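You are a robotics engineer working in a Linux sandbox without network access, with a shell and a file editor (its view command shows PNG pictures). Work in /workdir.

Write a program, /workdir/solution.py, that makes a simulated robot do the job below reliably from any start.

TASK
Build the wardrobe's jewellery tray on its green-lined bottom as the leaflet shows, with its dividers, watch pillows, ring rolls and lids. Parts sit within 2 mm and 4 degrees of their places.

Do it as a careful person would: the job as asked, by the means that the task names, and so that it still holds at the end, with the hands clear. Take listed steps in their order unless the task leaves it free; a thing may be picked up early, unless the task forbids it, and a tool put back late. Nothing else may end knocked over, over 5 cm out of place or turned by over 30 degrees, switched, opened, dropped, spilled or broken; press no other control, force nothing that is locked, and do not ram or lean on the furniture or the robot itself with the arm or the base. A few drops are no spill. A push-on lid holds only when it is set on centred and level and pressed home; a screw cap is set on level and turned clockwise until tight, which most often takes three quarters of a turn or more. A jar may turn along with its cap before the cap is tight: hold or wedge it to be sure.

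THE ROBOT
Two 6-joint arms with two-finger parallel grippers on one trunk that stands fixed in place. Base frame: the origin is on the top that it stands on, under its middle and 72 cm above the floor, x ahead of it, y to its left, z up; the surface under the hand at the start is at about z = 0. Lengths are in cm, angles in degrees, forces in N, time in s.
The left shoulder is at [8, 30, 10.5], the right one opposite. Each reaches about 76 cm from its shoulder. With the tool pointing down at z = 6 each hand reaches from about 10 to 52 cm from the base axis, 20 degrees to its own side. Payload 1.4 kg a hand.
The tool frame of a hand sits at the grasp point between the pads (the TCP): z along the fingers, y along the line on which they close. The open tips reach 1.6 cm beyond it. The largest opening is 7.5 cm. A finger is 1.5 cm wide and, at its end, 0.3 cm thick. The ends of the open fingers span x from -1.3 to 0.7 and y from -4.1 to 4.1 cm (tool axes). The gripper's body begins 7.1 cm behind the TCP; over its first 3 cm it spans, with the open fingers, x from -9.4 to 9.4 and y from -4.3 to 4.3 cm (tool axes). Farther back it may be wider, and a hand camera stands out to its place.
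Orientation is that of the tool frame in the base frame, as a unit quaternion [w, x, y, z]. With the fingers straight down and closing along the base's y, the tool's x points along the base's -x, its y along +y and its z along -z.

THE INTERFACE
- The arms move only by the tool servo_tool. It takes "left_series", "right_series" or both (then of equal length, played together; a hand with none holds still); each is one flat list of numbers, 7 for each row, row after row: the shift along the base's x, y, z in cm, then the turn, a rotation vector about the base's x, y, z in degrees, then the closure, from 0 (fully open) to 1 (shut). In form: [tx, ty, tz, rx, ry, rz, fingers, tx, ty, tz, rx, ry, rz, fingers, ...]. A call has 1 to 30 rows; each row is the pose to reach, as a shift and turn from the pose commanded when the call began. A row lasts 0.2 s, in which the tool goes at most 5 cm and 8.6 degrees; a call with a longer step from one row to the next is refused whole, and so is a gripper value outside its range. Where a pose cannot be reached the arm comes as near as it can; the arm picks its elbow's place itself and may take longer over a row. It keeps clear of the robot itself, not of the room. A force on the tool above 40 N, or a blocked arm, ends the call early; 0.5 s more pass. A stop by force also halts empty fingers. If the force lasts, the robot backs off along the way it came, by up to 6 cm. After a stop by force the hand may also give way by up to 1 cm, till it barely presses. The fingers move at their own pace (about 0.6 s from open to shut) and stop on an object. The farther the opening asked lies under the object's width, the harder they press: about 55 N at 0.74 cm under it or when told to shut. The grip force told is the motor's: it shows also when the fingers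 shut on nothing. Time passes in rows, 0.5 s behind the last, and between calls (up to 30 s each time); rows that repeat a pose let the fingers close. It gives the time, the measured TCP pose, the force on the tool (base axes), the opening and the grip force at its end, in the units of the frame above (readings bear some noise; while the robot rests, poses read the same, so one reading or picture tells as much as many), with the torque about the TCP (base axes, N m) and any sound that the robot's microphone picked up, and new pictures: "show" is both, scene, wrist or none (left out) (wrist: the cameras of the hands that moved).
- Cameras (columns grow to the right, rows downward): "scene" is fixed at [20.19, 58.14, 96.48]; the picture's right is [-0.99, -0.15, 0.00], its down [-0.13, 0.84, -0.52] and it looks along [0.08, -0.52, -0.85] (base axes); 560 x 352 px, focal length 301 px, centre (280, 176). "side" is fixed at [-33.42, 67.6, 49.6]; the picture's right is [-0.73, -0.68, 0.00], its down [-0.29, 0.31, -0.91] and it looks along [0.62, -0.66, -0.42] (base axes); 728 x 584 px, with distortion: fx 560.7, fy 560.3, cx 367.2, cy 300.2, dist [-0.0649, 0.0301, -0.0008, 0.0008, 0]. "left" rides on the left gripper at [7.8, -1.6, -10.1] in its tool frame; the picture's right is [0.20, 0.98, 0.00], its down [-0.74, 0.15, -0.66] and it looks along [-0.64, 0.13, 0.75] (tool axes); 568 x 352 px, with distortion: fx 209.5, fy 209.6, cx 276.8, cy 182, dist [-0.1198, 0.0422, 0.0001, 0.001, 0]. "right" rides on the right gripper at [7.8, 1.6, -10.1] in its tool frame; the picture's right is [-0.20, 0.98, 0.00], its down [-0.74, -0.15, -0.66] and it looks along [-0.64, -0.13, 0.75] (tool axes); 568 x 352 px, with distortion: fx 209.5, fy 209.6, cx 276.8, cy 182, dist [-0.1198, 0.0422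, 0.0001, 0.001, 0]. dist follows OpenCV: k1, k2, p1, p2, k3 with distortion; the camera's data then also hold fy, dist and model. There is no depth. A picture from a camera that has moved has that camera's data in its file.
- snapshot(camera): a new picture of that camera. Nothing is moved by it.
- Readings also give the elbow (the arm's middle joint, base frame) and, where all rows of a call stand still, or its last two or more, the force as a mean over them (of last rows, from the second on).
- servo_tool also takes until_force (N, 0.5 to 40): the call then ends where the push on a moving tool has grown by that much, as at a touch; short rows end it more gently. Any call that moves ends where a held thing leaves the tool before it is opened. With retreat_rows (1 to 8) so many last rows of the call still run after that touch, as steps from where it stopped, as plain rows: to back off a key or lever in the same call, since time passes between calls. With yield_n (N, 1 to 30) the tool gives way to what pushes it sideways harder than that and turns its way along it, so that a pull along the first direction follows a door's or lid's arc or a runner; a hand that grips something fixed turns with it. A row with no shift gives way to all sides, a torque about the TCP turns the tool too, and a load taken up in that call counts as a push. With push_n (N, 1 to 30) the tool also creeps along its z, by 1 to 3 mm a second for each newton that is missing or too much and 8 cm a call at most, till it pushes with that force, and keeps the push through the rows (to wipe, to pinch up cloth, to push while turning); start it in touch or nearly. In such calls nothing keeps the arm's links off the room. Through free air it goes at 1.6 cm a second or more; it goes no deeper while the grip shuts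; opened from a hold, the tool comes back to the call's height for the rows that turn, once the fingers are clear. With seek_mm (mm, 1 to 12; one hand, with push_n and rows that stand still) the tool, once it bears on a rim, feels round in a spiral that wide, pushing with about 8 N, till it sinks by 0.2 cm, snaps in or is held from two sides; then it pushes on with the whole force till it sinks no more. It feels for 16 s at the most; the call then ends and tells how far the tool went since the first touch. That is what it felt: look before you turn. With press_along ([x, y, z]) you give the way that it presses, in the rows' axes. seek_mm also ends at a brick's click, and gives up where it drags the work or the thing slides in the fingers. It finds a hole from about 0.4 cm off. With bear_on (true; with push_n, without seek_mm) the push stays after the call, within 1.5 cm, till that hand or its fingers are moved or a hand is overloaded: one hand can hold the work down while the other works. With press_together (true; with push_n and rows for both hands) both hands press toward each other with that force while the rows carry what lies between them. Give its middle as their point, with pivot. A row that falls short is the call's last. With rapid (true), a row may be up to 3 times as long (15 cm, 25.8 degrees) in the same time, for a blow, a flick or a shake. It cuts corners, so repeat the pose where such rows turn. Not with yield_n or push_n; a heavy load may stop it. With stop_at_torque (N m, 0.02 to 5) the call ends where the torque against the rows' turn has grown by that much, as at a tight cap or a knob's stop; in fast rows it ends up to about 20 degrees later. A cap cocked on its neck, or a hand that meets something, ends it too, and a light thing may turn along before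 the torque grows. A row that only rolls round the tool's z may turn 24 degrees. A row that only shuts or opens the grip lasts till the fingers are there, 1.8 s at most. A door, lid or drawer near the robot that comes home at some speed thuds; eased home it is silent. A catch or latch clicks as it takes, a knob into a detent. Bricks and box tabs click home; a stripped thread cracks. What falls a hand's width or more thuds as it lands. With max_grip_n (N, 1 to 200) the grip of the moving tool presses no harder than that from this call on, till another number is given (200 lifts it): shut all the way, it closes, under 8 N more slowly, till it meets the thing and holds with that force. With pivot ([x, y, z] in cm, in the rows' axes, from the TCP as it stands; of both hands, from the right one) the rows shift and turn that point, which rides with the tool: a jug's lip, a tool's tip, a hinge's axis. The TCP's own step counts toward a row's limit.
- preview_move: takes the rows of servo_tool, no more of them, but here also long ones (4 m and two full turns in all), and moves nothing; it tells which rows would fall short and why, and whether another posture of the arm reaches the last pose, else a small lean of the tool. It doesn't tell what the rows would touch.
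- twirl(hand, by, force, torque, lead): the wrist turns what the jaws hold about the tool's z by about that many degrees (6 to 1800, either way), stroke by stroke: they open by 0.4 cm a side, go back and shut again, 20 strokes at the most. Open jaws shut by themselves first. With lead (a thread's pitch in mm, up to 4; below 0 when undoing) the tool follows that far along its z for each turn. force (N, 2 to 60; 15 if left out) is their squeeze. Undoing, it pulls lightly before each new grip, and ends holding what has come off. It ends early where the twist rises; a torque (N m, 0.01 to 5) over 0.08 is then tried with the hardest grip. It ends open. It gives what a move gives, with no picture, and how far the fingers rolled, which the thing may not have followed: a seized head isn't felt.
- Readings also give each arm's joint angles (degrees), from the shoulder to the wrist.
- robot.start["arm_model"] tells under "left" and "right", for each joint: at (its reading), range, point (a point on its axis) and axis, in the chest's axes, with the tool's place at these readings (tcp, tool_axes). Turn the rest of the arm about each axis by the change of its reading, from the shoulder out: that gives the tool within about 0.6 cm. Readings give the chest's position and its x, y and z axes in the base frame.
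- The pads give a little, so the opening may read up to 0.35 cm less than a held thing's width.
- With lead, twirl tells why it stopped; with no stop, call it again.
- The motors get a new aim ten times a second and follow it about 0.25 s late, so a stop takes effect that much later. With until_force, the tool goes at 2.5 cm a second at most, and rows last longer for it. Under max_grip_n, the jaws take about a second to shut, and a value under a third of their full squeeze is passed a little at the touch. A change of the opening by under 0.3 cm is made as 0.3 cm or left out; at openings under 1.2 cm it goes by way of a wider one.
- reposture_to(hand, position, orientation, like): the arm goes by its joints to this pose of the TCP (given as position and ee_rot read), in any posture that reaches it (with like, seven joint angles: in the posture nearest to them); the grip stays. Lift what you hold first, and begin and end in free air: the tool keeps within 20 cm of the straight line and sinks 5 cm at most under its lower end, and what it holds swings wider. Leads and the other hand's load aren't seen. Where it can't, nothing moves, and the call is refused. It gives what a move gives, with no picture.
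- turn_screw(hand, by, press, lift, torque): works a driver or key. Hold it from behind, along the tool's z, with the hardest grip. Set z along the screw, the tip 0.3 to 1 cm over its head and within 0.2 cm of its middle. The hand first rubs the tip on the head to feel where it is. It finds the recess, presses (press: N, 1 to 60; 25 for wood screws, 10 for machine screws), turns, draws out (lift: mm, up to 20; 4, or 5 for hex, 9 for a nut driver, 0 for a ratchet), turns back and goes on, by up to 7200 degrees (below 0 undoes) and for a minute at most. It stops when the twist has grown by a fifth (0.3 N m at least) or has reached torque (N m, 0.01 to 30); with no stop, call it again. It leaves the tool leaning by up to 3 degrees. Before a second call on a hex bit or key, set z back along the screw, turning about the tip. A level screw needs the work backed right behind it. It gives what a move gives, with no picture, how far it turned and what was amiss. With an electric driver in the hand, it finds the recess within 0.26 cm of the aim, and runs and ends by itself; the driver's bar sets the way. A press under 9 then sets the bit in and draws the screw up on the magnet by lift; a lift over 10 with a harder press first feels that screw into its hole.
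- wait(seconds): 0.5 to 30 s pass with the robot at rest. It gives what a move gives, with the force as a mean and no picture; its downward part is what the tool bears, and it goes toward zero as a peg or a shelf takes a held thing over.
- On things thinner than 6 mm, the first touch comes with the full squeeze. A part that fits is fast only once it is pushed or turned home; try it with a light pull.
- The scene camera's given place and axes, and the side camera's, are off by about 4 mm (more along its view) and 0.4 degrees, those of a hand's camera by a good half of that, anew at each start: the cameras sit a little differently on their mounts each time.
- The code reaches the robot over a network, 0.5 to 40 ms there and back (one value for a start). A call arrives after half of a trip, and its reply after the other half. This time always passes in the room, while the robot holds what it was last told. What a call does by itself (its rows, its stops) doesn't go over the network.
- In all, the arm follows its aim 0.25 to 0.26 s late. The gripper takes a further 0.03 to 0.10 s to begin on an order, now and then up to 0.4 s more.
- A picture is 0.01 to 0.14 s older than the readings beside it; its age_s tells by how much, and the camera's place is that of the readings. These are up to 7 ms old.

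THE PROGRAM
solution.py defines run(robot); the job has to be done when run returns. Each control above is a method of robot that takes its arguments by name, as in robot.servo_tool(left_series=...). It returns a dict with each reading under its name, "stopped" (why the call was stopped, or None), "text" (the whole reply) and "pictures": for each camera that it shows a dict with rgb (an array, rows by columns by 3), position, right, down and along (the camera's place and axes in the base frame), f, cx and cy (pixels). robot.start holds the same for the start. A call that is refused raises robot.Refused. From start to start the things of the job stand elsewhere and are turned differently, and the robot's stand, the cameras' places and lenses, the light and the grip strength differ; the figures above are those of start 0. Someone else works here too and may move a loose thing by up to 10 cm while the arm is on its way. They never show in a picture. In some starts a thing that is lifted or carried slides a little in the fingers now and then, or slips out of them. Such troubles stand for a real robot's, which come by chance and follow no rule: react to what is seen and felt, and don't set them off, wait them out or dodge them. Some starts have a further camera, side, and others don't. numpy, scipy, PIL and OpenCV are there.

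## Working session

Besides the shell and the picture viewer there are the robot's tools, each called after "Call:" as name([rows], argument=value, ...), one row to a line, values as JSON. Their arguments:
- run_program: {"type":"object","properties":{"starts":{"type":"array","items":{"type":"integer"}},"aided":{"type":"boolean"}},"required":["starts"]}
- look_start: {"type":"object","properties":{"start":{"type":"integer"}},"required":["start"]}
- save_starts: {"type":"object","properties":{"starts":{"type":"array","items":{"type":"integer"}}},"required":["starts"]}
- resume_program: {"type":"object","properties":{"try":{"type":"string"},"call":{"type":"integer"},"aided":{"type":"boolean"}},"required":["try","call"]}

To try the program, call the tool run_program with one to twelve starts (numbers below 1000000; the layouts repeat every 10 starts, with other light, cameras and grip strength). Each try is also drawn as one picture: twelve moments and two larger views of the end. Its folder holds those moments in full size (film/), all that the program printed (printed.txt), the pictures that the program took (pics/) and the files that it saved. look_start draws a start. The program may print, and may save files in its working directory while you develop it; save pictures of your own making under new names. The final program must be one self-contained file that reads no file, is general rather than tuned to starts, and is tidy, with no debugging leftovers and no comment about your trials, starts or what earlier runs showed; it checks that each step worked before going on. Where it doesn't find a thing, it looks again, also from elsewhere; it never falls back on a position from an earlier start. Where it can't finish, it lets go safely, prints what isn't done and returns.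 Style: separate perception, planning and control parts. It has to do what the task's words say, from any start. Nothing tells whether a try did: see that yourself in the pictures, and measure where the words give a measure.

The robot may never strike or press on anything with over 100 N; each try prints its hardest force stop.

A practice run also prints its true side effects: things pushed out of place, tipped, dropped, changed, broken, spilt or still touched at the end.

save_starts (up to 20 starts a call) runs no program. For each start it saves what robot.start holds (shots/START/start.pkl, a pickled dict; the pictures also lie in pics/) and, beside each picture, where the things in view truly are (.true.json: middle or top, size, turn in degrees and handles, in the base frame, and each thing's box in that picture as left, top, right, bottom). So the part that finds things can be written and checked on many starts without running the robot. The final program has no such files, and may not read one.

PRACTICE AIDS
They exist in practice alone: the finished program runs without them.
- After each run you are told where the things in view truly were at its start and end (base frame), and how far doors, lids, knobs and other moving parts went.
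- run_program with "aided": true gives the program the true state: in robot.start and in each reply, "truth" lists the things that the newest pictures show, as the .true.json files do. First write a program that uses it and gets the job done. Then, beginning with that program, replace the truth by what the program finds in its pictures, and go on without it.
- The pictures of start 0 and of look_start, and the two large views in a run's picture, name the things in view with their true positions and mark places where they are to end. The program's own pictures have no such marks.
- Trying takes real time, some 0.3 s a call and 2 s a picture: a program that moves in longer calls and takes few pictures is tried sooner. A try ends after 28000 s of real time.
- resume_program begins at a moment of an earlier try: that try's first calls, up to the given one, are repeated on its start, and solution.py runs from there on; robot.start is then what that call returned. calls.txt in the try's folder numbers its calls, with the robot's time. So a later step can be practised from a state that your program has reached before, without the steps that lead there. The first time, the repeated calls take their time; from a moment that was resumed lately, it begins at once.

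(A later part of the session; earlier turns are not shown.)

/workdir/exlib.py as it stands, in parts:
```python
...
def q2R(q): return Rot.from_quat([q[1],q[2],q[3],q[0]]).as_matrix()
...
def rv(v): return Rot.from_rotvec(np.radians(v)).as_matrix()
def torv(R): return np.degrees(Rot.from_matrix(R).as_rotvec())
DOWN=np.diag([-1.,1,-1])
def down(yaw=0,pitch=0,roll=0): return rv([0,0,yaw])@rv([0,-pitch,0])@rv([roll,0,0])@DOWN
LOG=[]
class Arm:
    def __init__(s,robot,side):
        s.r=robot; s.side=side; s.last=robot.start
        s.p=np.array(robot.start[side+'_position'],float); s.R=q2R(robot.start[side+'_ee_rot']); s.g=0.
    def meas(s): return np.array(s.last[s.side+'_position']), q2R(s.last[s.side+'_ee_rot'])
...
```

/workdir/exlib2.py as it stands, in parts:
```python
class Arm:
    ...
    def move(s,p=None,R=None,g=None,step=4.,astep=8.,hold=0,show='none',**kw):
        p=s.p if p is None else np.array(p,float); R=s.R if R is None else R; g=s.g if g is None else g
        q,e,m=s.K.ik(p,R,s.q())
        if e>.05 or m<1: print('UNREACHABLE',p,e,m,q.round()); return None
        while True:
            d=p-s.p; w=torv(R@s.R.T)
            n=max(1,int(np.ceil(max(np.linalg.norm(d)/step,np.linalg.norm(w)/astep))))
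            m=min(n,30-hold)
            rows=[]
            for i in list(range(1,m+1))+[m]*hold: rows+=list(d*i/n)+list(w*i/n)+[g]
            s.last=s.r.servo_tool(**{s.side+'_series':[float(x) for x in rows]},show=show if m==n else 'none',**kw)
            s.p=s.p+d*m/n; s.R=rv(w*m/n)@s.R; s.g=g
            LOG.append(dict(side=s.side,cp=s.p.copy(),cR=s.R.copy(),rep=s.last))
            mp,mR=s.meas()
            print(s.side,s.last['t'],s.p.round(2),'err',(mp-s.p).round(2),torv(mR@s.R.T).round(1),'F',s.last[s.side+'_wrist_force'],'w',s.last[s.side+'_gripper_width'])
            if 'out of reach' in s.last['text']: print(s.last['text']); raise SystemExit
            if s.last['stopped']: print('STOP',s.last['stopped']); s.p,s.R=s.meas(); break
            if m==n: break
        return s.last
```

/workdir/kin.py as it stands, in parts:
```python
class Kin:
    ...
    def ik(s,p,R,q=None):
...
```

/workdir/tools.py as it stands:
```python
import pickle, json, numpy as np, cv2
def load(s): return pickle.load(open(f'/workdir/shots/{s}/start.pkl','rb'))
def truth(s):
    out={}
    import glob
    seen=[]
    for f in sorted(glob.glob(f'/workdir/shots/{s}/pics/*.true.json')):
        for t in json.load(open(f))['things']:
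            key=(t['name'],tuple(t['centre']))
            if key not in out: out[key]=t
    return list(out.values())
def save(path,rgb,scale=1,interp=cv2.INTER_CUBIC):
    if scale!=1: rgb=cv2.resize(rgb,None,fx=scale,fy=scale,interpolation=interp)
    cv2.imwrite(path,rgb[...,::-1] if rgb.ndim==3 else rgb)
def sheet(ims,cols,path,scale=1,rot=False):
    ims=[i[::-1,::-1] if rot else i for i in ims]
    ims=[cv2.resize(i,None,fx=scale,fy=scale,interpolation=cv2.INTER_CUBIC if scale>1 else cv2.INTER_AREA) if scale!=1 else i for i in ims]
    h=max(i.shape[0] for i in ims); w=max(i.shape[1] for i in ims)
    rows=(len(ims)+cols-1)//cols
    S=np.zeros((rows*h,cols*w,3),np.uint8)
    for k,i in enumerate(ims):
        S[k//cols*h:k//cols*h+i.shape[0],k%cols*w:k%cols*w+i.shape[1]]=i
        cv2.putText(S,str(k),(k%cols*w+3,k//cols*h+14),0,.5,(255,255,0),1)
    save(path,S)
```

View /workdir/tmp/a.png

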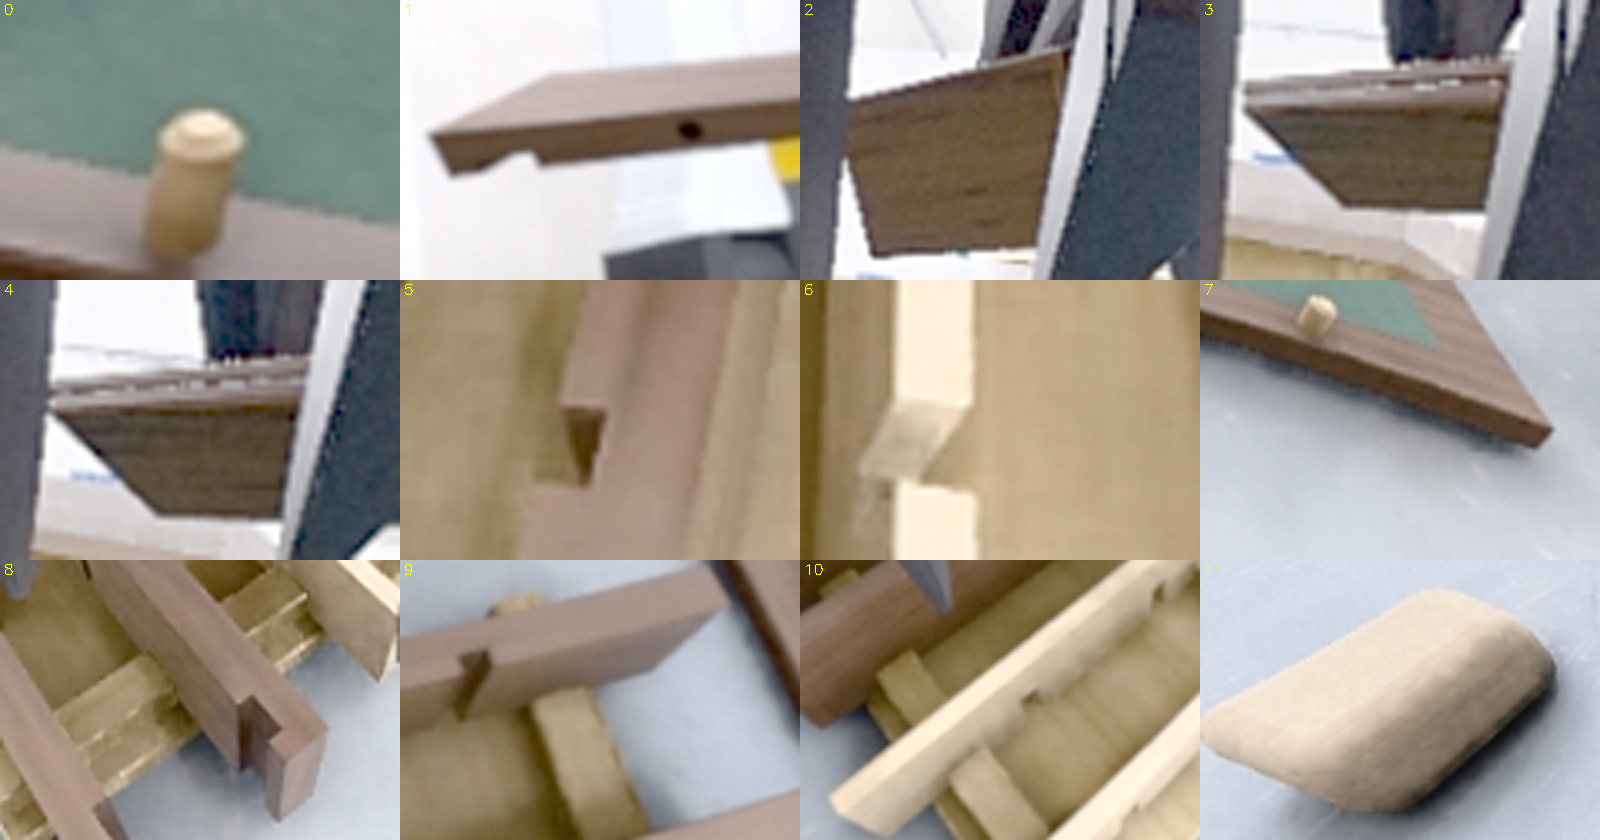

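```bash
cd /workdir; python3 - <<'E'
from tools import *
# colour statistics from known places in the wrist / scene pictures
def proj(p,X):
    R=np.array([p['right'],p['down'],p['along']]); Y=(X-p['position'])@R.T
    x=Y[:,:2]/Y[:,2:]; r2=(x**2).sum(1,keepdims=True); k=p.get('dist',np.zeros(5))
    x=x*(1+k[0]*r2+k[1]*r2**2)
    return x*p['f']+[p['cx'],p['cy']]
for s in range(0,20,2):
    d=load(s)
    for c in ('scene','side','left','right'):
        p=d['pictures'][c]; im=p['rgb']
        g=np.mgrid[10:60:2,-40:50:2].reshape(2,-1).T; uv=proj(p,np.c_[g,0*g[:,0]]).round().astype(int)
        ok=(uv[:,0]>=0)&(uv[:,1]>=0)&(uv[:,0]<im.shape[1])&(uv[:,1]<im.shape[0])
        px=im[uv[ok,1],uv[ok,0]].astype(float); px=px[px.sum(1)>np.percentile(px.sum(1),50)]
        gr=cv2.cvtColor(im,cv2.COLOR_RGB2GRAY).astype(np.float32)
        n=np.median(np.abs(cv2.Laplacian(gr,cv2.CV_32F)))/.6745/np.sqrt(20)
        print(c,np.median(px,0).astype(int),'n%.1f'%n,end=' | ')
    print()
E
```

```text
scene [173 180 192] n1.7 | side [190 199 211] n1.7 | left [194 198 208] n1.0 | right [215 222 230] n1.0 | 
scene [158 169 173] n1.7 | side [146 156 162] n1.7 | left [199 206 205] n1.0 | right [205 212 205] n1.3 | 
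scene [189 197 204] n2.7 | side [187 192 200] n1.3 | left [184 188 193] n1.0 | right [200 201 200] n1.3 | 
scene [184 184 188] n2.0 | side [172 176 178] n1.3 | left [182 190 196] n1.0 | right [209 218 224] n0.7 | 
scene [156 157 148] n1.7 | side [178 172 160] n1.7 | left [203 200 187] n1.7 | right [198 183 169] n2.0 | 
scene [181 187 184] n1.7 | side [188 186 181] n1.7 | left [171 174 172] n1.0 | right [183 187 179] n1.7 | 
scene [209 213 203] n1.7 | side [195 198 190] n1.3 | left [233 243 235] n0.7 | right [240 235 215] n1.3 | 
scene [194 191 186] n1.3 | side [186 192 192] n1.3 | left [171 175 177] n1.0 | right [215 221 217] n1.7 | 
scene [212 218 218] n2.0 | side [154 158 156] n1.3 | left [175 188 191] n1.0 | right [173 178 181] n1.3 | 
scene [147 148 152] n1.7 | side [150 142 136] n1.0 | left [179 183 188] n1.3 | right [204 198 197] n0.7 | <stdin>:12: RuntimeWarning: invalid value encountered in cast
```

```bash
cd /workdir; python3 -c "
from tools import *
ims=[load(s)['pictures'][c]['rgb'] for s in range(2,20,2) for c in ('left','right')]
sheet(ims[:16],4,'tmp/a.png',scale=.7,rot=True)
"
```

```text
(no output)
```

View /workdir/tmp/a.png

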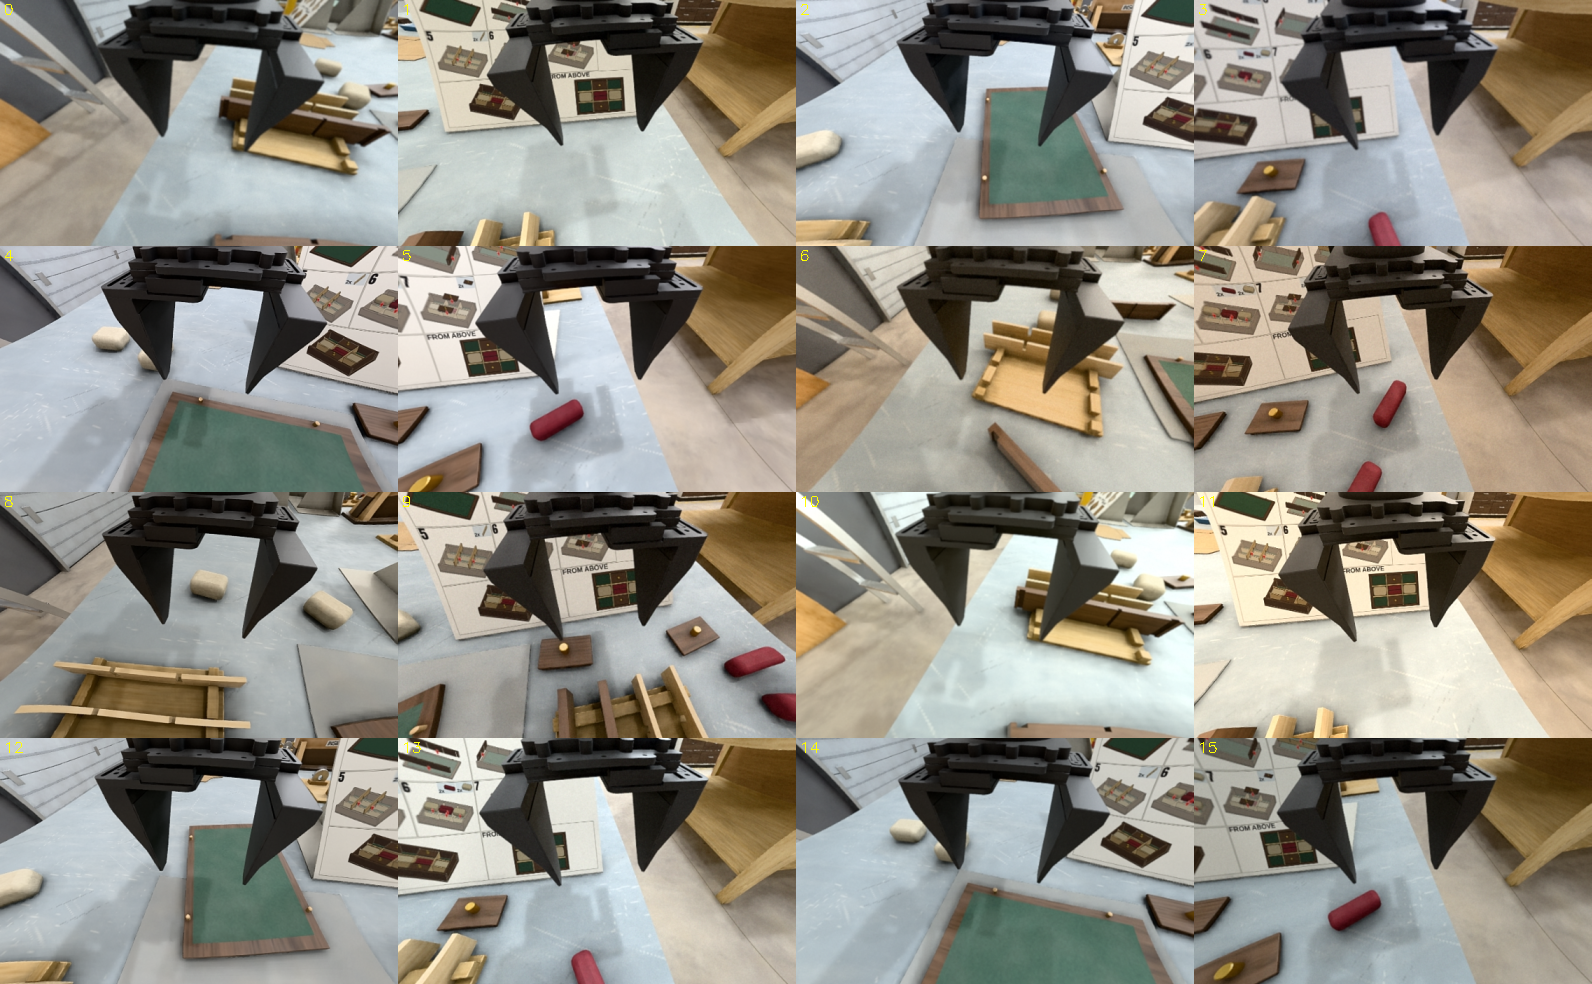

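```bash
cd /workdir; cat > body.py <<'E'
def run(robot):
    rng=np.random.default_rng(1)
    A={'right':Arm(robot,'right'),'left':Arm(robot,'left')}
    T=robot.start['truth']; T=T['things'] if isinstance(T,dict) else T
    bt=[t for t in T if 'bottom' in t['name']][0]['centre']
    for side,sg in (('left',1),('right',-1)):
        a=A[side]; home=a.p.copy(); homeR=a.R.copy()
        a.move([a.p[0]-4,a.p[1],13.5])
        for g in (0.25,0.5,0.75,0.87,1.0,0.0): a.move(g=g,hold=4,show='wrist')
        n=0; tries=0
        while n<22 and tries<3000:
            tries+=1
            c=np.array(bt[:2]) if n<14 else np.array([28,sg*32.])
            p=np.r_[c+rng.uniform(-11,11,2),rng.uniform(9,19)]
            az=np.degrees(np.arctan2(p[1]-sg*30,p[0]-6))
            R=rv([0,0,az])@rv([rng.uniform(-8,8),-rng.uniform(0,22),0])@rv([0,0,rng.uniform(-95,95)])@DOWN
            if p[0]>38 or p[0]<18: continue
            ok=True; q=a.q()
            for f in np.linspace(0,1,8)[1:]:
                q,e,m=a.K.ik(a.p+(p-a.p)*f,rv(torv(R@a.R.T)*f)@a.R,q)
                if e>.05 or m<4: ok=False;break
            if not ok: continue
            a.move(p,R,hold=2,show='wrist'); n+=1
        a.move([30,sg*25,12],down(0,8))
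        for ax in range(3):
            for d in [.1]*6+[-.1]*10:
                p=a.p.copy(); p[ax]+=d; a.move(p,hold=1)
        a.move(home,homeR)
    for l in LOG: l['rep'].pop('text',None)
    pickle.dump((robot.start,LOG),open('log.pkl','wb'))
E
cat exlib.py kin.py exlib2.py body.py > solution.py
```

```text
(no output)
```

Call:
run_program(starts=[10,20,30], aided=true)

```text
start 10: the program ran to its end; ended at 237 s after 158 calls; force stops 0; side effects: none; picture: runs/006_start10/film.png
truly, at the start (base frame, cm): lined tray bottom middle [24.9, -1.6, 1.2], turned -160.0 degrees; long tray wall middle [22.2, 34.3, 3.2], turned -83.0 degrees; short tray wall middle [27.6, -24.2, 3.2], turned -179.0 degrees; long divider middle [31.1, 35.4, 2.7], turned -83.0 degrees; short divider middle [27.7, -33.2, 2.7], turned 1.0 degrees; watch pillow middle [55.3, 31.2, 1.9], turned -100.0 degrees; ring roll middle [29.1, -53.5, 1.6], turned -97.0 degrees; cell lid middle [42.7, -24.0, 1.3], turned -95.0 degrees; long tray wall middle [26.6, 34.9, 3.2], turned 97.0 degrees; short tray wall middle [27.6, -28.7, 3.2], turned 1.0 degrees; long divider middle [35.6, 36.0, 2.7], turned -83.0 degrees; short divider middle [27.7, -37.7, 2.7], turned 1.0 degrees; watch pillow middle [53.1, 7.4, 1.9], turned 46.0 degrees; ring roll middle [34.7, -51.8, 1.6], turned -85.0 degrees; cell lid middle [41.3, -45.9, 1.3], turned 100.0 degrees; long board holder middle [28.9, 35.1, 1.1], turned -83.0 degrees
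truly, at the end (base frame, cm): lined tray bottom middle [24.9, -1.6, 1.2], turned -160.0 degrees; long tray wall middle [22.2, 34.3, 3.2], turned -83.0 degrees; short tray wall middle [27.6, -24.2, 3.2], turned -179.0 degrees; long divider middle [31.1, 35.4, 2.7], turned -83.0 degrees; short divider middle [27.7, -33.2, 2.7], turned 1.0 degrees; watch pillow middle [55.3, 31.2, 1.9], turned -100.0 degrees; ring roll middle [29.1, -53.5, 1.6], turned -97.0 degrees; cell lid middle [42.7, -24.0, 1.3], turned -95.0 degrees; long tray wall middle [26.6, 34.9, 3.2], turned 97.0 degrees; short tray wall middle [27.6, -28.7, 3.2], turned 1.0 degrees; long divider middle [35.6, 36.0, 2.7], turned -83.0 degrees; short divider middle [27.7, -37.7, 2.7], turned 1.0 degrees; watch pillow middle [53.1, 7.4, 1.9], turned 46.0 degrees; ring roll middle [34.7, -51.8, 1.6], turned -85.0 degrees; cell lid middle [41.3, -45.9, 1.3], turned 100.0 degrees; long board holder middle [28.9, 35.1, 1.1], turned -83.0 degrees
2 -0.1  0.1] F [1.6, 0.9, 0.7] w 7.49
right 214.3 [ 29.6 -24.7  12. ] err [ 0.22 -0.02 -0.01] [-0.2 -0.1 -0. ] F [1.9, 0.8, -0.2] w 7.49
right 215.2 [ 29.6 -24.8  12. ] err [ 0.24 -0.02  0.01] [-0.2 -0.1 -0. ] F [2.8, 2.2, 0.4] w 7.49
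right 216.1 [ 29.6 -24.9  12. ] err [0.23 0.08 0.01] [-0.2 -0.1 -0. ] F [1.7, 1.3, 0.7] w 7.49
right 217.1 [ 29.6 -25.   12. ] err [ 0.23  0.1  -0.02] [-0.2 -0.1 -0. ] F [1.4, 1.7, 0.6] w 7.49
right 218.0 [ 29.6 -25.1  12. ] err [ 0.25  0.09 -0.02] [-0.4 -0.1  0.1] F [3.0, 0.7, 0.4] w 7.49
right 218.9 [ 29.6 -25.2  12. ] err [ 0.24  0.07 -0.01] [-0.4 -0.1  0.1] F [2.9, 1.1, 1.0] w 7.49
right 219.8 [ 29.6 -25.3  12. ] err [ 0.24  0.07 -0.02] [-0.4 -0.1  0.1] F [2.6, 1.5, 1.3] w 7.49
right 220.8 [ 29.6 -25.4  12. ] err [ 0.21  0.14 -0.04] [-0.4 -0.1  0.1] F [2.2, 1.1, 1.6] w 7.49
right 221.7 [ 29.6 -25.4  12.1] err [ 0.22  0.02 -0.12] [-0.3 -0.1 -0. ] F [2.2, 2.2, 0.7] w 7.49
right 222.6 [ 29.6 -25.4  12.2] err [ 0.17 -0.03 -0.22] [-0.3 -0.  -0. ] F [1.5, 0.4, -0.9] w 7.49
right 223.5 [ 29.6 -25.4  12.3] err [ 0.06 -0.05 -0.3 ] [-0.3  0.3 -0. ] F [1.0, 0.6, -0.9] w 7.49
right 224.5 [ 29.6 -25.4  12.4] err [-0.06 -0.04 -0.35] [-0.4  0.4  0.1] F [-0.6, -0.1, -1.8] w 7.49
right 225.4 [ 29.6 -25.4  12.5] err [-0.05 -0.05 -0.44] [-0.4  0.4  0.1] F [0.4, 1.2, -0.4] w 7.49
right 226.3 [ 29.6 -25.4  12.6] err [-0.12 -0.04 -0.39] [-0.5  0.5  0.1] F [1.5, 1.4, 0.5] w 7.49
right 227.2 [ 29.6 -25.4  12.5] err [-0.11 -0.05 -0.29] [-0.5  0.5  0.1] F [0.3, 0.8, -1.1] w 7.49
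right 228.2 [ 29.6 -25.4  12.4] err [-0.11 -0.05 -0.19] [-0.5  0.5  0.1] F [1.1, 0.6, -0.1] w 7.49
right 229.1 [ 29.6 -25.4  12.3] err [-0.1  -0.04 -0.09] [-0.4  0.5  0.1] F [0.5, 0.1, 1.3] w 7.49
right 230.0 [ 29.6 -25.4  12.2] err [ 0.   -0.05  0.  ] [-0.4  0.4  0.1] F [1.8, 1.2, 1.8] w 7.49
right 230.9 [ 29.6 -25.4  12.1] err [ 0.01 -0.08  0.02] [-0.4  0.4  0.1] F [3.1, 0.6, 1.4] w 7.49
right 231.8 [ 29.6 -25.4  12. ] err [-0.03 -0.03  0.05] [-0.4  0.4  0.1] F [2.9, 0.7, 1.4] w 7.49
right 232.8 [ 29.6 -25.4  11.9] err [-0.02 -0.05  0.06] [-0.4  0.4  0.1] F [2.0, 1.1, 0.8] w 7.49
right 233.7 [ 29.6 -25.4  11.8] err [ 0.03 -0.08  0.08] [-0.4  0.3  0.1] F [1.8, 1.0, 0.6] w 7.49
right 234.6 [ 29.6 -25.4  11.7] err [ 0.02 -0.07  0.01] [-0.4  0.3  0.1] F [0.7, 0.9, -0.2] w 7.49
right 235.6 [ 29.6 -25.4  11.6] err [-0.01 -0.04  0.02] [-0.4  0.3  0.1] F [2.1, 0.8, 0.5] w 7.49
right 236.7 [ 39.75 -29.58  12.46] err [-0.19  0.07  0.12] [-0.3 -0.5  0. ] F [-5.3, 0.3, -1.9] w 7.49

start 20: the program ran to its end; ended at 235 s after 158 calls; force stops 0; side effects: none; picture: runs/006_start20/film.png
truly, at the start (base frame, cm): lined tray bottom middle [24.9, -1.6, 1.2], turned -160.0 degrees; long tray wall middle [22.2, 34.3, 3.2], turned -83.0 degrees; short tray wall middle [27.6, -24.2, 3.2], turned -179.0 degrees; long divider middle [31.1, 35.4, 2.7], turned -83.0 degrees; short divider middle [27.7, -33.2, 2.7], turned 1.0 degrees; watch pillow middle [55.3, 31.2, 1.9], turned -100.0 degrees; ring roll middle [29.1, -53.5, 1.6], turned -97.0 degrees; cell lid middle [42.7, -24.0, 1.3], turned -95.0 degrees; long tray wall middle [26.6, 34.9, 3.2], turned 97.0 degrees; short tray wall middle [27.6, -28.7, 3.2], turned 1.0 degrees; long divider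 middle [35.6, 36.0, 2.7], turned -83.0 degrees; short divider middle [27.7, -37.7, 2.7], turned 1.0 degrees; watch pillow middle [53.1, 7.4, 1.9], turned 46.0 degrees; ring roll middle [34.7, -51.8, 1.6], turned -85.0 degrees; cell lid middle [41.3, -45.9, 1.3], turned 100.0 degrees; long board holder middle [28.9, 35.1, 1.1], turned -83.0 degrees
truly, at the end (base frame, cm): lined tray bottom middle [24.9, -1.6, 1.2], turned -160.0 degrees; long tray wall middle [22.2, 34.3, 3.2], turned -83.0 degrees; short tray wall middle [27.6, -24.2, 3.2], turned -179.0 degrees; long divider middle [31.1, 35.4, 2.7], turned -83.0 degrees; short divider middle [27.7, -33.2, 2.7], turned 1.0 degrees; watch pillow middle [55.3, 31.2, 1.9], turned -100.0 degrees; ring roll middle [29.1, -53.5, 1.6], turned -97.0 degrees; cell lid middle [42.7, -24.0, 1.3], turned -95.0 degrees; long tray wall middle [26.6, 34.9, 3.2], turned 97.0 degrees; short tray wall middle [27.6, -28.7, 3.2], turned 1.0 degrees; long divider middle [35.6, 36.0, 2.7], turned -83.0 degrees; short divider middle [27.7, -37.7, 2.7], turned 1.0 degrees; watch pillow middle [53.1, 7.4, 1.9], turned 46.0 degrees; ring roll middle [34.7, -51.8, 1.6], turned -85.0 degrees; cell lid middle [41.3, -45.9, 1.3], turned 100.0 degrees; long board holder middle [28.9, 35.1, 1.1], turned -83.0 degrees
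 ] [-0.1 -0.3 -0. ] F [1.5, 0.1, 1.6] w 7.51
right 212.7 [ 29.6 -24.7  12. ] err [0.21 0.05 0.  ] [-0.1 -0.3 -0.1] F [2.3, 0.0, 1.1] w 7.51
right 213.6 [ 29.6 -24.8  12. ] err [0.21 0.12 0.  ] [-0.1 -0.3 -0.1] F [2.8, 0.7, 1.5] w 7.51
right 214.5 [ 29.6 -24.9  12. ] err [0.22 0.12 0.01] [-0.1 -0.3 -0.1] F [2.0, 0.7, 1.1] w 7.51
right 215.4 [ 29.6 -25.   12. ] err [0.27 0.11 0.01] [-0.2 -0.3 -0.1] F [1.8, 0.6, 0.8] w 7.51
right 216.3 [ 29.6 -25.1  12. ] err [ 0.27  0.05 -0.01] [-0.2 -0.3 -0.1] F [1.9, 1.1, 2.1] w 7.51
right 217.3 [ 29.6 -25.2  12. ] err [ 0.26  0.12 -0.01] [-0.2 -0.3 -0. ] F [1.6, 1.4, 1.0] w 7.51
right 218.2 [ 29.6 -25.3  12. ] err [ 0.26  0.09 -0.04] [-0.3 -0.3 -0.1] F [2.8, 1.7, 1.0] w 7.51
right 219.1 [ 29.6 -25.4  12. ] err [ 0.24  0.1  -0.02] [-0.3 -0.3 -0.1] F [2.6, 1.9, 2.2] w 7.51
right 220.0 [ 29.6 -25.4  12.1] err [ 0.25  0.02 -0.13] [-0.3 -0.1 -0.1] F [2.0, 0.6, 0.1] w 7.51
right 220.9 [ 29.6 -25.4  12.2] err [ 0.18  0.02 -0.19] [-0.3 -0.  -0.1] F [1.1, 1.3, 0.4] w 7.51
right 221.8 [ 29.6 -25.4  12.3] err [ 0.03  0.01 -0.27] [-0.5  0.3 -0. ] F [0.8, -0.4, -1.4] w 7.51
right 222.8 [ 29.6 -25.4  12.4] err [-0.06 -0.02 -0.34] [-0.5  0.5 -0. ] F [0.1, 0.7, 0.2] w 7.51
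right 223.7 [ 29.6 -25.4  12.5] err [-0.07 -0.05 -0.43] [-0.5  0.5 -0. ] F [0.9, 0.1, -1.8] w 7.51
right 224.6 [ 29.6 -25.4  12.6] err [-0.07 -0.03 -0.46] [-0.5  0.5 -0. ] F [-0.9, -0.1, -1.6] w 7.51
right 225.5 [ 29.6 -25.4  12.5] err [-0.07 -0.03 -0.36] [-0.4  0.5 -0.1] F [0.9, 0.4, -1.3] w 7.51
right 226.4 [ 29.6 -25.4  12.4] err [-0.07 -0.03 -0.25] [-0.4  0.5 -0.1] F [0.4, -0.1, -0.4] w 7.51
right 227.3 [ 29.6 -25.4  12.3] err [-0.07 -0.04 -0.15] [-0.4  0.5 -0.1] F [-0.3, 1.1, -0.3] w 7.51
right 228.2 [ 29.6 -25.4  12.2] err [-0.07 -0.05 -0.05] [-0.4  0.5 -0.1] F [1.7, 1.4, -0.1] w 7.51
right 229.2 [ 29.6 -25.4  12.1] err [-0.02 -0.06 -0.04] [-0.4  0.4 -0.1] F [2.3, 1.1, 1.5] w 7.51
right 230.1 [ 29.6 -25.4  12. ] err [-0.03 -0.06  0.06] [-0.4  0.4 -0.1] F [1.9, 0.9, 1.3] w 7.51
right 231.0 [ 29.6 -25.4  11.9] err [ 0.03 -0.05  0.05] [-0.4  0.2 -0.1] F [2.4, 2.0, 0.7] w 7.51
right 231.9 [ 29.6 -25.4  11.8] err [-0.05 -0.06 -0.05] [-0.4  0.4 -0.1] F [1.3, 0.8, 0.8] w 7.51
right 232.8 [ 29.6 -25.4  11.7] err [-0.05 -0.05  0.04] [-0.4  0.4 -0.1] F [2.3, 1.3, 1.3] w 7.51
right 233.7 [ 29.6 -25.4  11.6] err [-0.04 -0.07  0.05] [-0.4  0.4 -0.1] F [1.6, 0.8, 1.3] w 7.51
right 235.0 [ 39.76 -29.59  12.46] err [-0.34 -0.07  0.14] [-0.5 -0.3 -0.1] F [-7.0, 0.4, -3.5] w 7.51

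start 30: the program ran to its end; ended at 237 s after 158 calls; force stops 0; side effects: none; picture: runs/006_start30/film.png
truly, at the start (base frame, cm): lined tray bottom middle [24.9, -1.6, 1.2], turned -160.0 degrees; long tray wall middle [22.2, 34.3, 3.2], turned -83.0 degrees; short tray wall middle [27.6, -24.2, 3.2], turned -179.0 degrees; long divider middle [31.1, 35.4, 2.7], turned -83.0 degrees; short divider middle [27.7, -33.2, 2.7], turned 1.0 degrees; watch pillow middle [55.3, 31.2, 1.9], turned -100.0 degrees; ring roll middle [29.1, -53.5, 1.6], turned -97.0 degrees; cell lid middle [42.7, -24.0, 1.3], turned -95.0 degrees; long tray wall middle [26.6, 34.9, 3.2], turned 97.0 degrees; short tray wall middle [27.6, -28.7, 3.2], turned 1.0 degrees; long divider middle [35.6, 36.0, 2.7], turned -83.0 degrees; short divider middle [27.7, -37.7, 2.7], turned 1.0 degrees; watch pillow middle [53.1, 7.4, 1.9], turned 46.0 degrees; ring roll middle [34.7, -51.8, 1.6], turned -85.0 degrees; cell lid middle [41.3, -45.9, 1.3], turned 100.0 degrees; long board holder middle [28.9, 35.1, 1.1], turned -83.0 degrees
truly, at the end (base frame, cm): lined tray bottom middle [24.9, -1.6, 1.2], turned -160.0 degrees; long tray wall middle [22.2, 34.3, 3.2], turned -83.0 degrees; short tray wall middle [27.6, -24.2, 3.2], turned -179.0 degrees; long divider middle [31.1, 35.4, 2.7], turned -83.0 degrees; short divider middle [27.7, -33.2, 2.7], turned 1.0 degrees; watch pillow middle [55.3, 31.2, 1.9], turned -100.0 degrees; ring roll middle [29.1, -53.5, 1.6], turned -97.0 degrees; cell lid middle [42.7, -24.0, 1.3], turned -95.0 degrees; long tray wall middle [26.6, 34.9, 3.2], turned 97.0 degrees; short tray wall middle [27.6, -28.7, 3.2],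 turned 1.0 degrees; long divider middle [35.6, 36.0, 2.7], turned -83.0 degrees; short divider middle [27.7, -37.7, 2.7], turned 1.0 degrees; watch pillow middle [53.1, 7.4, 1.9], turned 46.0 degrees; ring roll middle [34.7, -51.8, 1.6], turned -85.0 degrees; cell lid middle [41.3, -45.9, 1.3], turned 100.0 degrees; long board holder middle [28.9, 35.1, 1.1], turned -83.0 degrees
0. ] F [1.5, 1.1, 0.8] w 7.49
right 214.6 [ 29.6 -24.7  12. ] err [ 0.23 -0.02 -0.03] [-0.3 -0.1 -0.1] F [1.6, -0.7, -0.2] w 7.49
right 215.5 [ 29.6 -24.8  12. ] err [ 0.26 -0.   -0.02] [-0.3 -0.1 -0.3] F [1.7, 0.2, 1.2] w 7.49
right 216.4 [ 29.6 -24.9  12. ] err [ 0.25  0.1  -0.03] [-0.3 -0.1 -0.3] F [2.0, 1.0, 1.6] w 7.49
right 217.3 [ 29.6 -25.   12. ] err [ 0.24  0.07 -0.05] [-0.4 -0.3 -0.3] F [2.6, 1.4, 0.9] w 7.49
right 218.3 [ 29.6 -25.1  12. ] err [ 0.21  0.03 -0.05] [-0.4 -0.3 -0.1] F [1.4, 1.2, 0.7] w 7.49
right 219.2 [ 29.6 -25.2  12. ] err [ 0.21  0.07 -0.07] [-0.4 -0.3 -0.1] F [2.4, 0.6, 0.3] w 7.49
right 220.1 [ 29.6 -25.3  12. ] err [ 0.22  0.09 -0.08] [-0.4 -0.3 -0.1] F [2.9, 0.7, 1.2] w 7.49
right 221.1 [ 29.6 -25.4  12. ] err [ 0.23  0.08 -0.08] [-0.4 -0.3 -0.1] F [1.6, 1.9, 1.3] w 7.49
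right 222.0 [ 29.6 -25.4  12.1] err [ 0.24  0.   -0.18] [-0.4 -0.1 -0.1] F [2.0, 1.5, -0.3] w 7.49
right 222.9 [ 29.6 -25.4  12.2] err [ 0.2   0.   -0.27] [-0.4 -0.1 -0.1] F [2.1, 0.0, 0.4] w 7.49
right 223.8 [ 29.6 -25.4  12.3] err [ 0.05 -0.04 -0.33] [-0.6  0.3 -0.2] F [-0.3, 0.4, -2.4] w 7.49
right 224.8 [ 29.6 -25.4  12.4] err [ 0.04 -0.06 -0.43] [-0.6  0.3 -0.2] F [-0.2, 0.6, -1.3] w 7.49
right 225.7 [ 29.6 -25.4  12.5] err [-0.01 -0.08 -0.42] [-0.6  0.5 -0.2] F [-0.5, 0.2, -1.0] w 7.49
right 226.6 [ 29.6 -25.4  12.6] err [-0.08 -0.11 -0.47] [-0.6  0.7 -0.2] F [-0.2, 1.2, -0.9] w 7.49
right 227.5 [ 29.6 -25.4  12.5] err [-0.08 -0.1  -0.36] [-0.6  0.5 -0.2] F [0.6, -0.5, -0.2] w 7.49
right 228.4 [ 29.6 -25.4  12.4] err [-0.08 -0.09 -0.26] [-0.6  0.5 -0.2] F [1.8, 0.2, -0.1] w 7.49
right 229.4 [ 29.6 -25.4  12.3] err [-0.05 -0.11 -0.16] [-0.6  0.4 -0.2] F [0.8, 1.0, 0.3] w 7.49
right 230.3 [ 29.6 -25.4  12.2] err [-0.06 -0.1  -0.06] [-0.6  0.4 -0.2] F [1.2, 1.0, 1.4] w 7.49
right 231.2 [ 29.6 -25.4  12.1] err [ 0.09 -0.07 -0.03] [-0.6  0.1 -0.2] F [1.7, -0.4, 1.3] w 7.49
right 232.2 [ 29.6 -25.4  12. ] err [ 0.12 -0.09  0.07] [-0.6 -0.  -0.2] F [2.2, 1.2, 1.7] w 7.49
right 233.1 [ 29.6 -25.4  11.9] err [ 0.02 -0.09 -0.04] [-0.6  0.2 -0.2] F [2.8, 1.3, 1.4] w 7.49
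right 234.0 [ 29.6 -25.4  11.8] err [ 0.02 -0.09  0.06] [-0.6  0.2 -0.2] F [2.2, 0.5, 1.5] w 7.49
right 234.9 [ 29.6 -25.4  11.7] err [ 0.08 -0.09  0.11] [-0.4  0.1 -0.1] F [2.2, 0.8, 1.1] w 7.49
right 235.8 [ 29.6 -25.4  11.6] err [ 0.05 -0.09  0.14] [-0.6  0.1 -0.2] F [3.2, 0.7, 1.2] w 7.49
right 237.0 [ 39.72 -29.58  12.44] err [-0.15 -0.19  0.34] [-0.5 -0.3 -0.1] F [-5.9, 0.0, -3.4] w 7.49
```

```bash
ls /workdir/runs
```

```text
002_start6
003_start0
004_start0
005_start0
006_start10
006_start20
006_start30
```

```bash
cd /workdir; python3 - <<'E'
from tools import *
exec(open('exlib.py').read())
st,L=pickle.load(open('runs/006_start10/log.pkl','rb'))
out=[]
for side in ('left','right'):
    V=[l for l in L if l['side']==side and l['rep']['pictures']]
    for k in (5,4):
        l=V[k]; p=l['rep']['pictures'][side]; im=(255*(p['rgb']/255.)**.55).astype(np.uint8)
        print(side,k,l['rep'][side+'_gripper_width'])
        R=q2R(l['rep'][side+'_ee_rot']); print(R.T@(p['position']-l['rep'][side+'_position']), (np.array([p['right'],p['down'],p['along']])@R).round(4).tolist())
        im=cv2.resize(im[125:,90:450],None,fx=2.3,fy=2.3,interpolation=cv2.INTER_CUBIC)
        for x in range(100,450,20): cv2.line(im,(int((x-90+.5)*2.3),0),(int((x-90+.5)*2.3),8),(255,0,0)); cv2.putText(im,str(x),(int((x-90)*2.3)-10,20),0,.35,(255,0,0))
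        for y in range(140,350,20): cv2.line(im,(0,int((y-125+.5)*2.3)),(8,int((y-125+.5)*2.3)),(255,0,0)); cv2.putText(im,str(y),(10,int((y-125)*2.3)+4),0,.35,(255,0,0))
        out.append(im)
    print([v['rep'][side+'_gripper_width'] for v in V[:6]])
sheet(out,2,'tmp/a.png')
print(st['truth'][0] if isinstance(st['truth'],list) else st['truth'].keys())
E
```

```text
left 5 7.49
[  7.78920289  -1.56640747 -10.10275636] [[0.2037, 0.9791, 0.0021], [-0.7395, 0.1552, -0.6551], [-0.6415, 0.1319, 0.7556]]
left 4 0.0
[  7.78904254  -1.57634714 -10.09269766] [[0.2041, 0.979, 0.002], [-0.7396, 0.1554, -0.655], [-0.6414, 0.1321, 0.7557]]
[5.62, 3.82, 1.91, 1.01, 0.0, 7.49]
right 5 7.49
[  7.85406466   1.66062533 -10.05266591] [[-0.2024, 0.9793, -0.0008], [-0.7391, -0.1532, -0.656], [-0.6425, -0.1322, 0.7548]]
right 4 0.0
[  7.85432461   1.66066532 -10.06266245] [[-0.2027, 0.9792, -0.0009], [-0.739, -0.1534, -0.656], [-0.6425, -0.1324, 0.7548]]
[5.62, 3.82, 1.91, 1.01, 0.0, 7.49]
{'name': 'lined tray bottom', 'centre': [24.9, -1.6, 1.2], 'size': [27.0, 19.0, 1.8], 'yaw': -160.0, 'tilt': 0, 'foot_top_z': [0.3, 2.1]}
```

View /workdir/tmp/a.png

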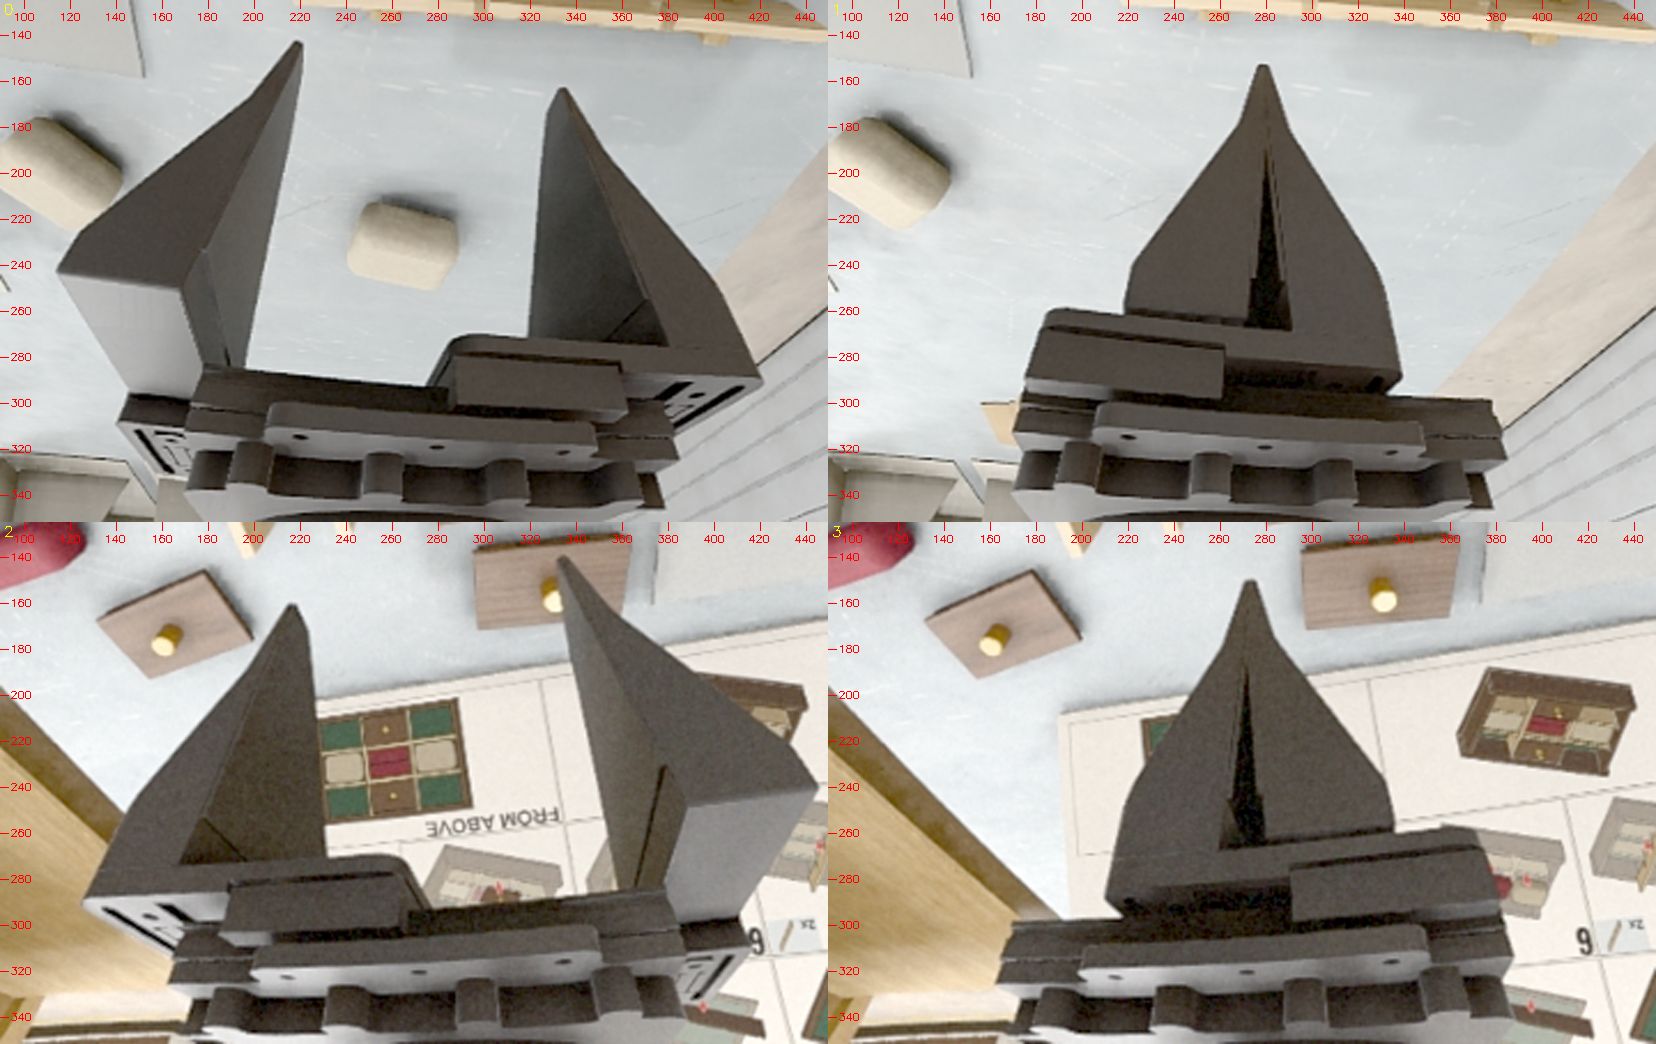

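```bash
cd /workdir; python3 - <<'E'
import numpy as np, cv2
C=np.array([7.79,-1.57,-10.1]); R=np.array([[0.2037, 0.9791, 0.0021], [-0.7395, 0.1552, -0.6551], [-0.6415, 0.1319, 0.7556]])
K=np.array([[209.5,0,276.8],[0,209.6,182],[0,0,1]]); D=np.array([-0.1198, 0.0422, 0.0001, 0.001, 0])
def ray(u): 
    x=cv2.undistortPoints(np.array([[u]],float),K,D)[0,0]; d=R.T@np.r_[x,1]; return d/np.linalg.norm(d)
def tri(obs):
    A=np.zeros((3,3));b=np.zeros(3)
    for u,dy in obs:
        d=ray(u); M=np.eye(3)-np.outer(d,d); A+=M; b+=M@(C-[0,dy,0])
    X=np.linalg.solve(A,b); 
    return X.round(2),[round(np.linalg.norm(np.cross(ray(u),X+[0,dy,0]-C)),2) for u,dy in obs]
h=3.75
print('tipA',tri([((218,143),-h),((277,153),0)]),'tipB',tri([((335,163),h),((281,153),0)]))
print('kneeA',tri([((197,168),-h),((270,177),0)]),'kneeB',tri([((357,196),h),((291,182),0)]))
print('shA',tri([((123,226),-h),((221,241),0)]),'shB',tri([((401,246),h),((330,243),0)]))
print('rackB',tri([((287,272),h),((187,260),0)]),'cornerB',tri([((422,291),h),((339,293),0)]))
print('innerB',tri([((381,275),h),((291,268),0)]))
def onplane(u,y): d=ray(u); return (C+d*(y-C[1])/d[1]).round(2)
for u in [(333,163),(327,175),(324,205),(320,270),(381,275),(369,255),(345,195)]: print('B',u,onplane(u,h))
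for u in [(221,145),(220,160),(208,220),(195,284),(178,235),(205,175)]: print('A',u,onplane(u,-h))
def onz(u,z): d=ray(u); return (C+d*(z-C[2])/d[2]).round(2)
for u in [(114,242),(168,249),(178,286),(147,296),(141,308),(385,300),(170,340),(380,345)]: print(u,onz(u,-7.1),onz(u,-5))
E
```

```text
tipA (array([ 0.6 , -0.08,  1.19]), [np.float64(0.0), np.float64(0.0)]) tipB (array([0.53, 0.19, 1.37]), [np.float64(0.01), np.float64(0.01)])
kneeA (array([ 0.86, -0.52, -1.73]), [np.float64(0.07), np.float64(0.07)]) kneeB (array([ 1.  ,  0.55, -2.07]), [np.float64(0.09), np.float64(0.09)])
shA (array([ 0.61, -2.28, -5.61]), [np.float64(0.01), np.float64(0.01)]) shB (array([ 0.41,  2.39, -4.85]), [np.float64(0.1), np.float64(0.1)])
rackB (array([ 0.29, -3.37, -6.42]), [np.float64(0.01), np.float64(0.01)]) cornerB (array([ 0.52,  2.28, -7.07]), [np.float64(0.11), np.float64(0.11)])
innerB (array([ 0.72,  0.42, -6.47]), [np.float64(0.0), np.float64(0.0)])
B (333, 163) [0.58 3.75 1.25]
B (327, 175) [-0.53  3.75  1.31]
B (324, 205) [-1.91  3.75 -0.3 ]
B (320, 270) [-4.24  3.75 -3.88]
B (381, 275) [ 1.24  3.75 -6.74]
B (369, 255) [ 0.95  3.75 -5.73]
B (345, 195) [ 0.68  3.75 -1.9 ]
A (221, 145) [ 0.11 -3.75  1.78]
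A (220, 160) [-1.03 -3.75  1.65]
A (208, 220) [-3.27 -3.75 -1.81]
A (195, 284) [-4.88 -3.75 -5.25]
A (178, 235) [ 1.13 -3.75 -5.94]
A (205, 175) [ 0.79 -3.75 -2.19]
(114, 242) [ 2.14 -5.04 -7.1 ] [-1.81 -7.48 -5.  ]
(168, 249) [ 2.2  -3.52 -7.1 ] [-1.72 -4.88 -5.  ]
(178, 286) [-0.44 -3.57 -7.1 ] [-6.21 -4.97 -5.  ]
(147, 296) [-1.98 -5.04 -7.1 ] [-8.82 -7.47 -5.  ]
(141, 308) [-3.78 -5.73 -7.1 ] [-11.87  -8.64  -5.  ]
(385, 300) [-0.21  4.7  -7.1 ] [-5.81  9.08 -5.  ]
(170, 340) [-10.81  -5.45  -7.1 ] [-23.83  -8.17  -5.  ]
(380, 345) [-9.09  9.87 -7.1 ] [-20.9   17.88  -5.  ]
```

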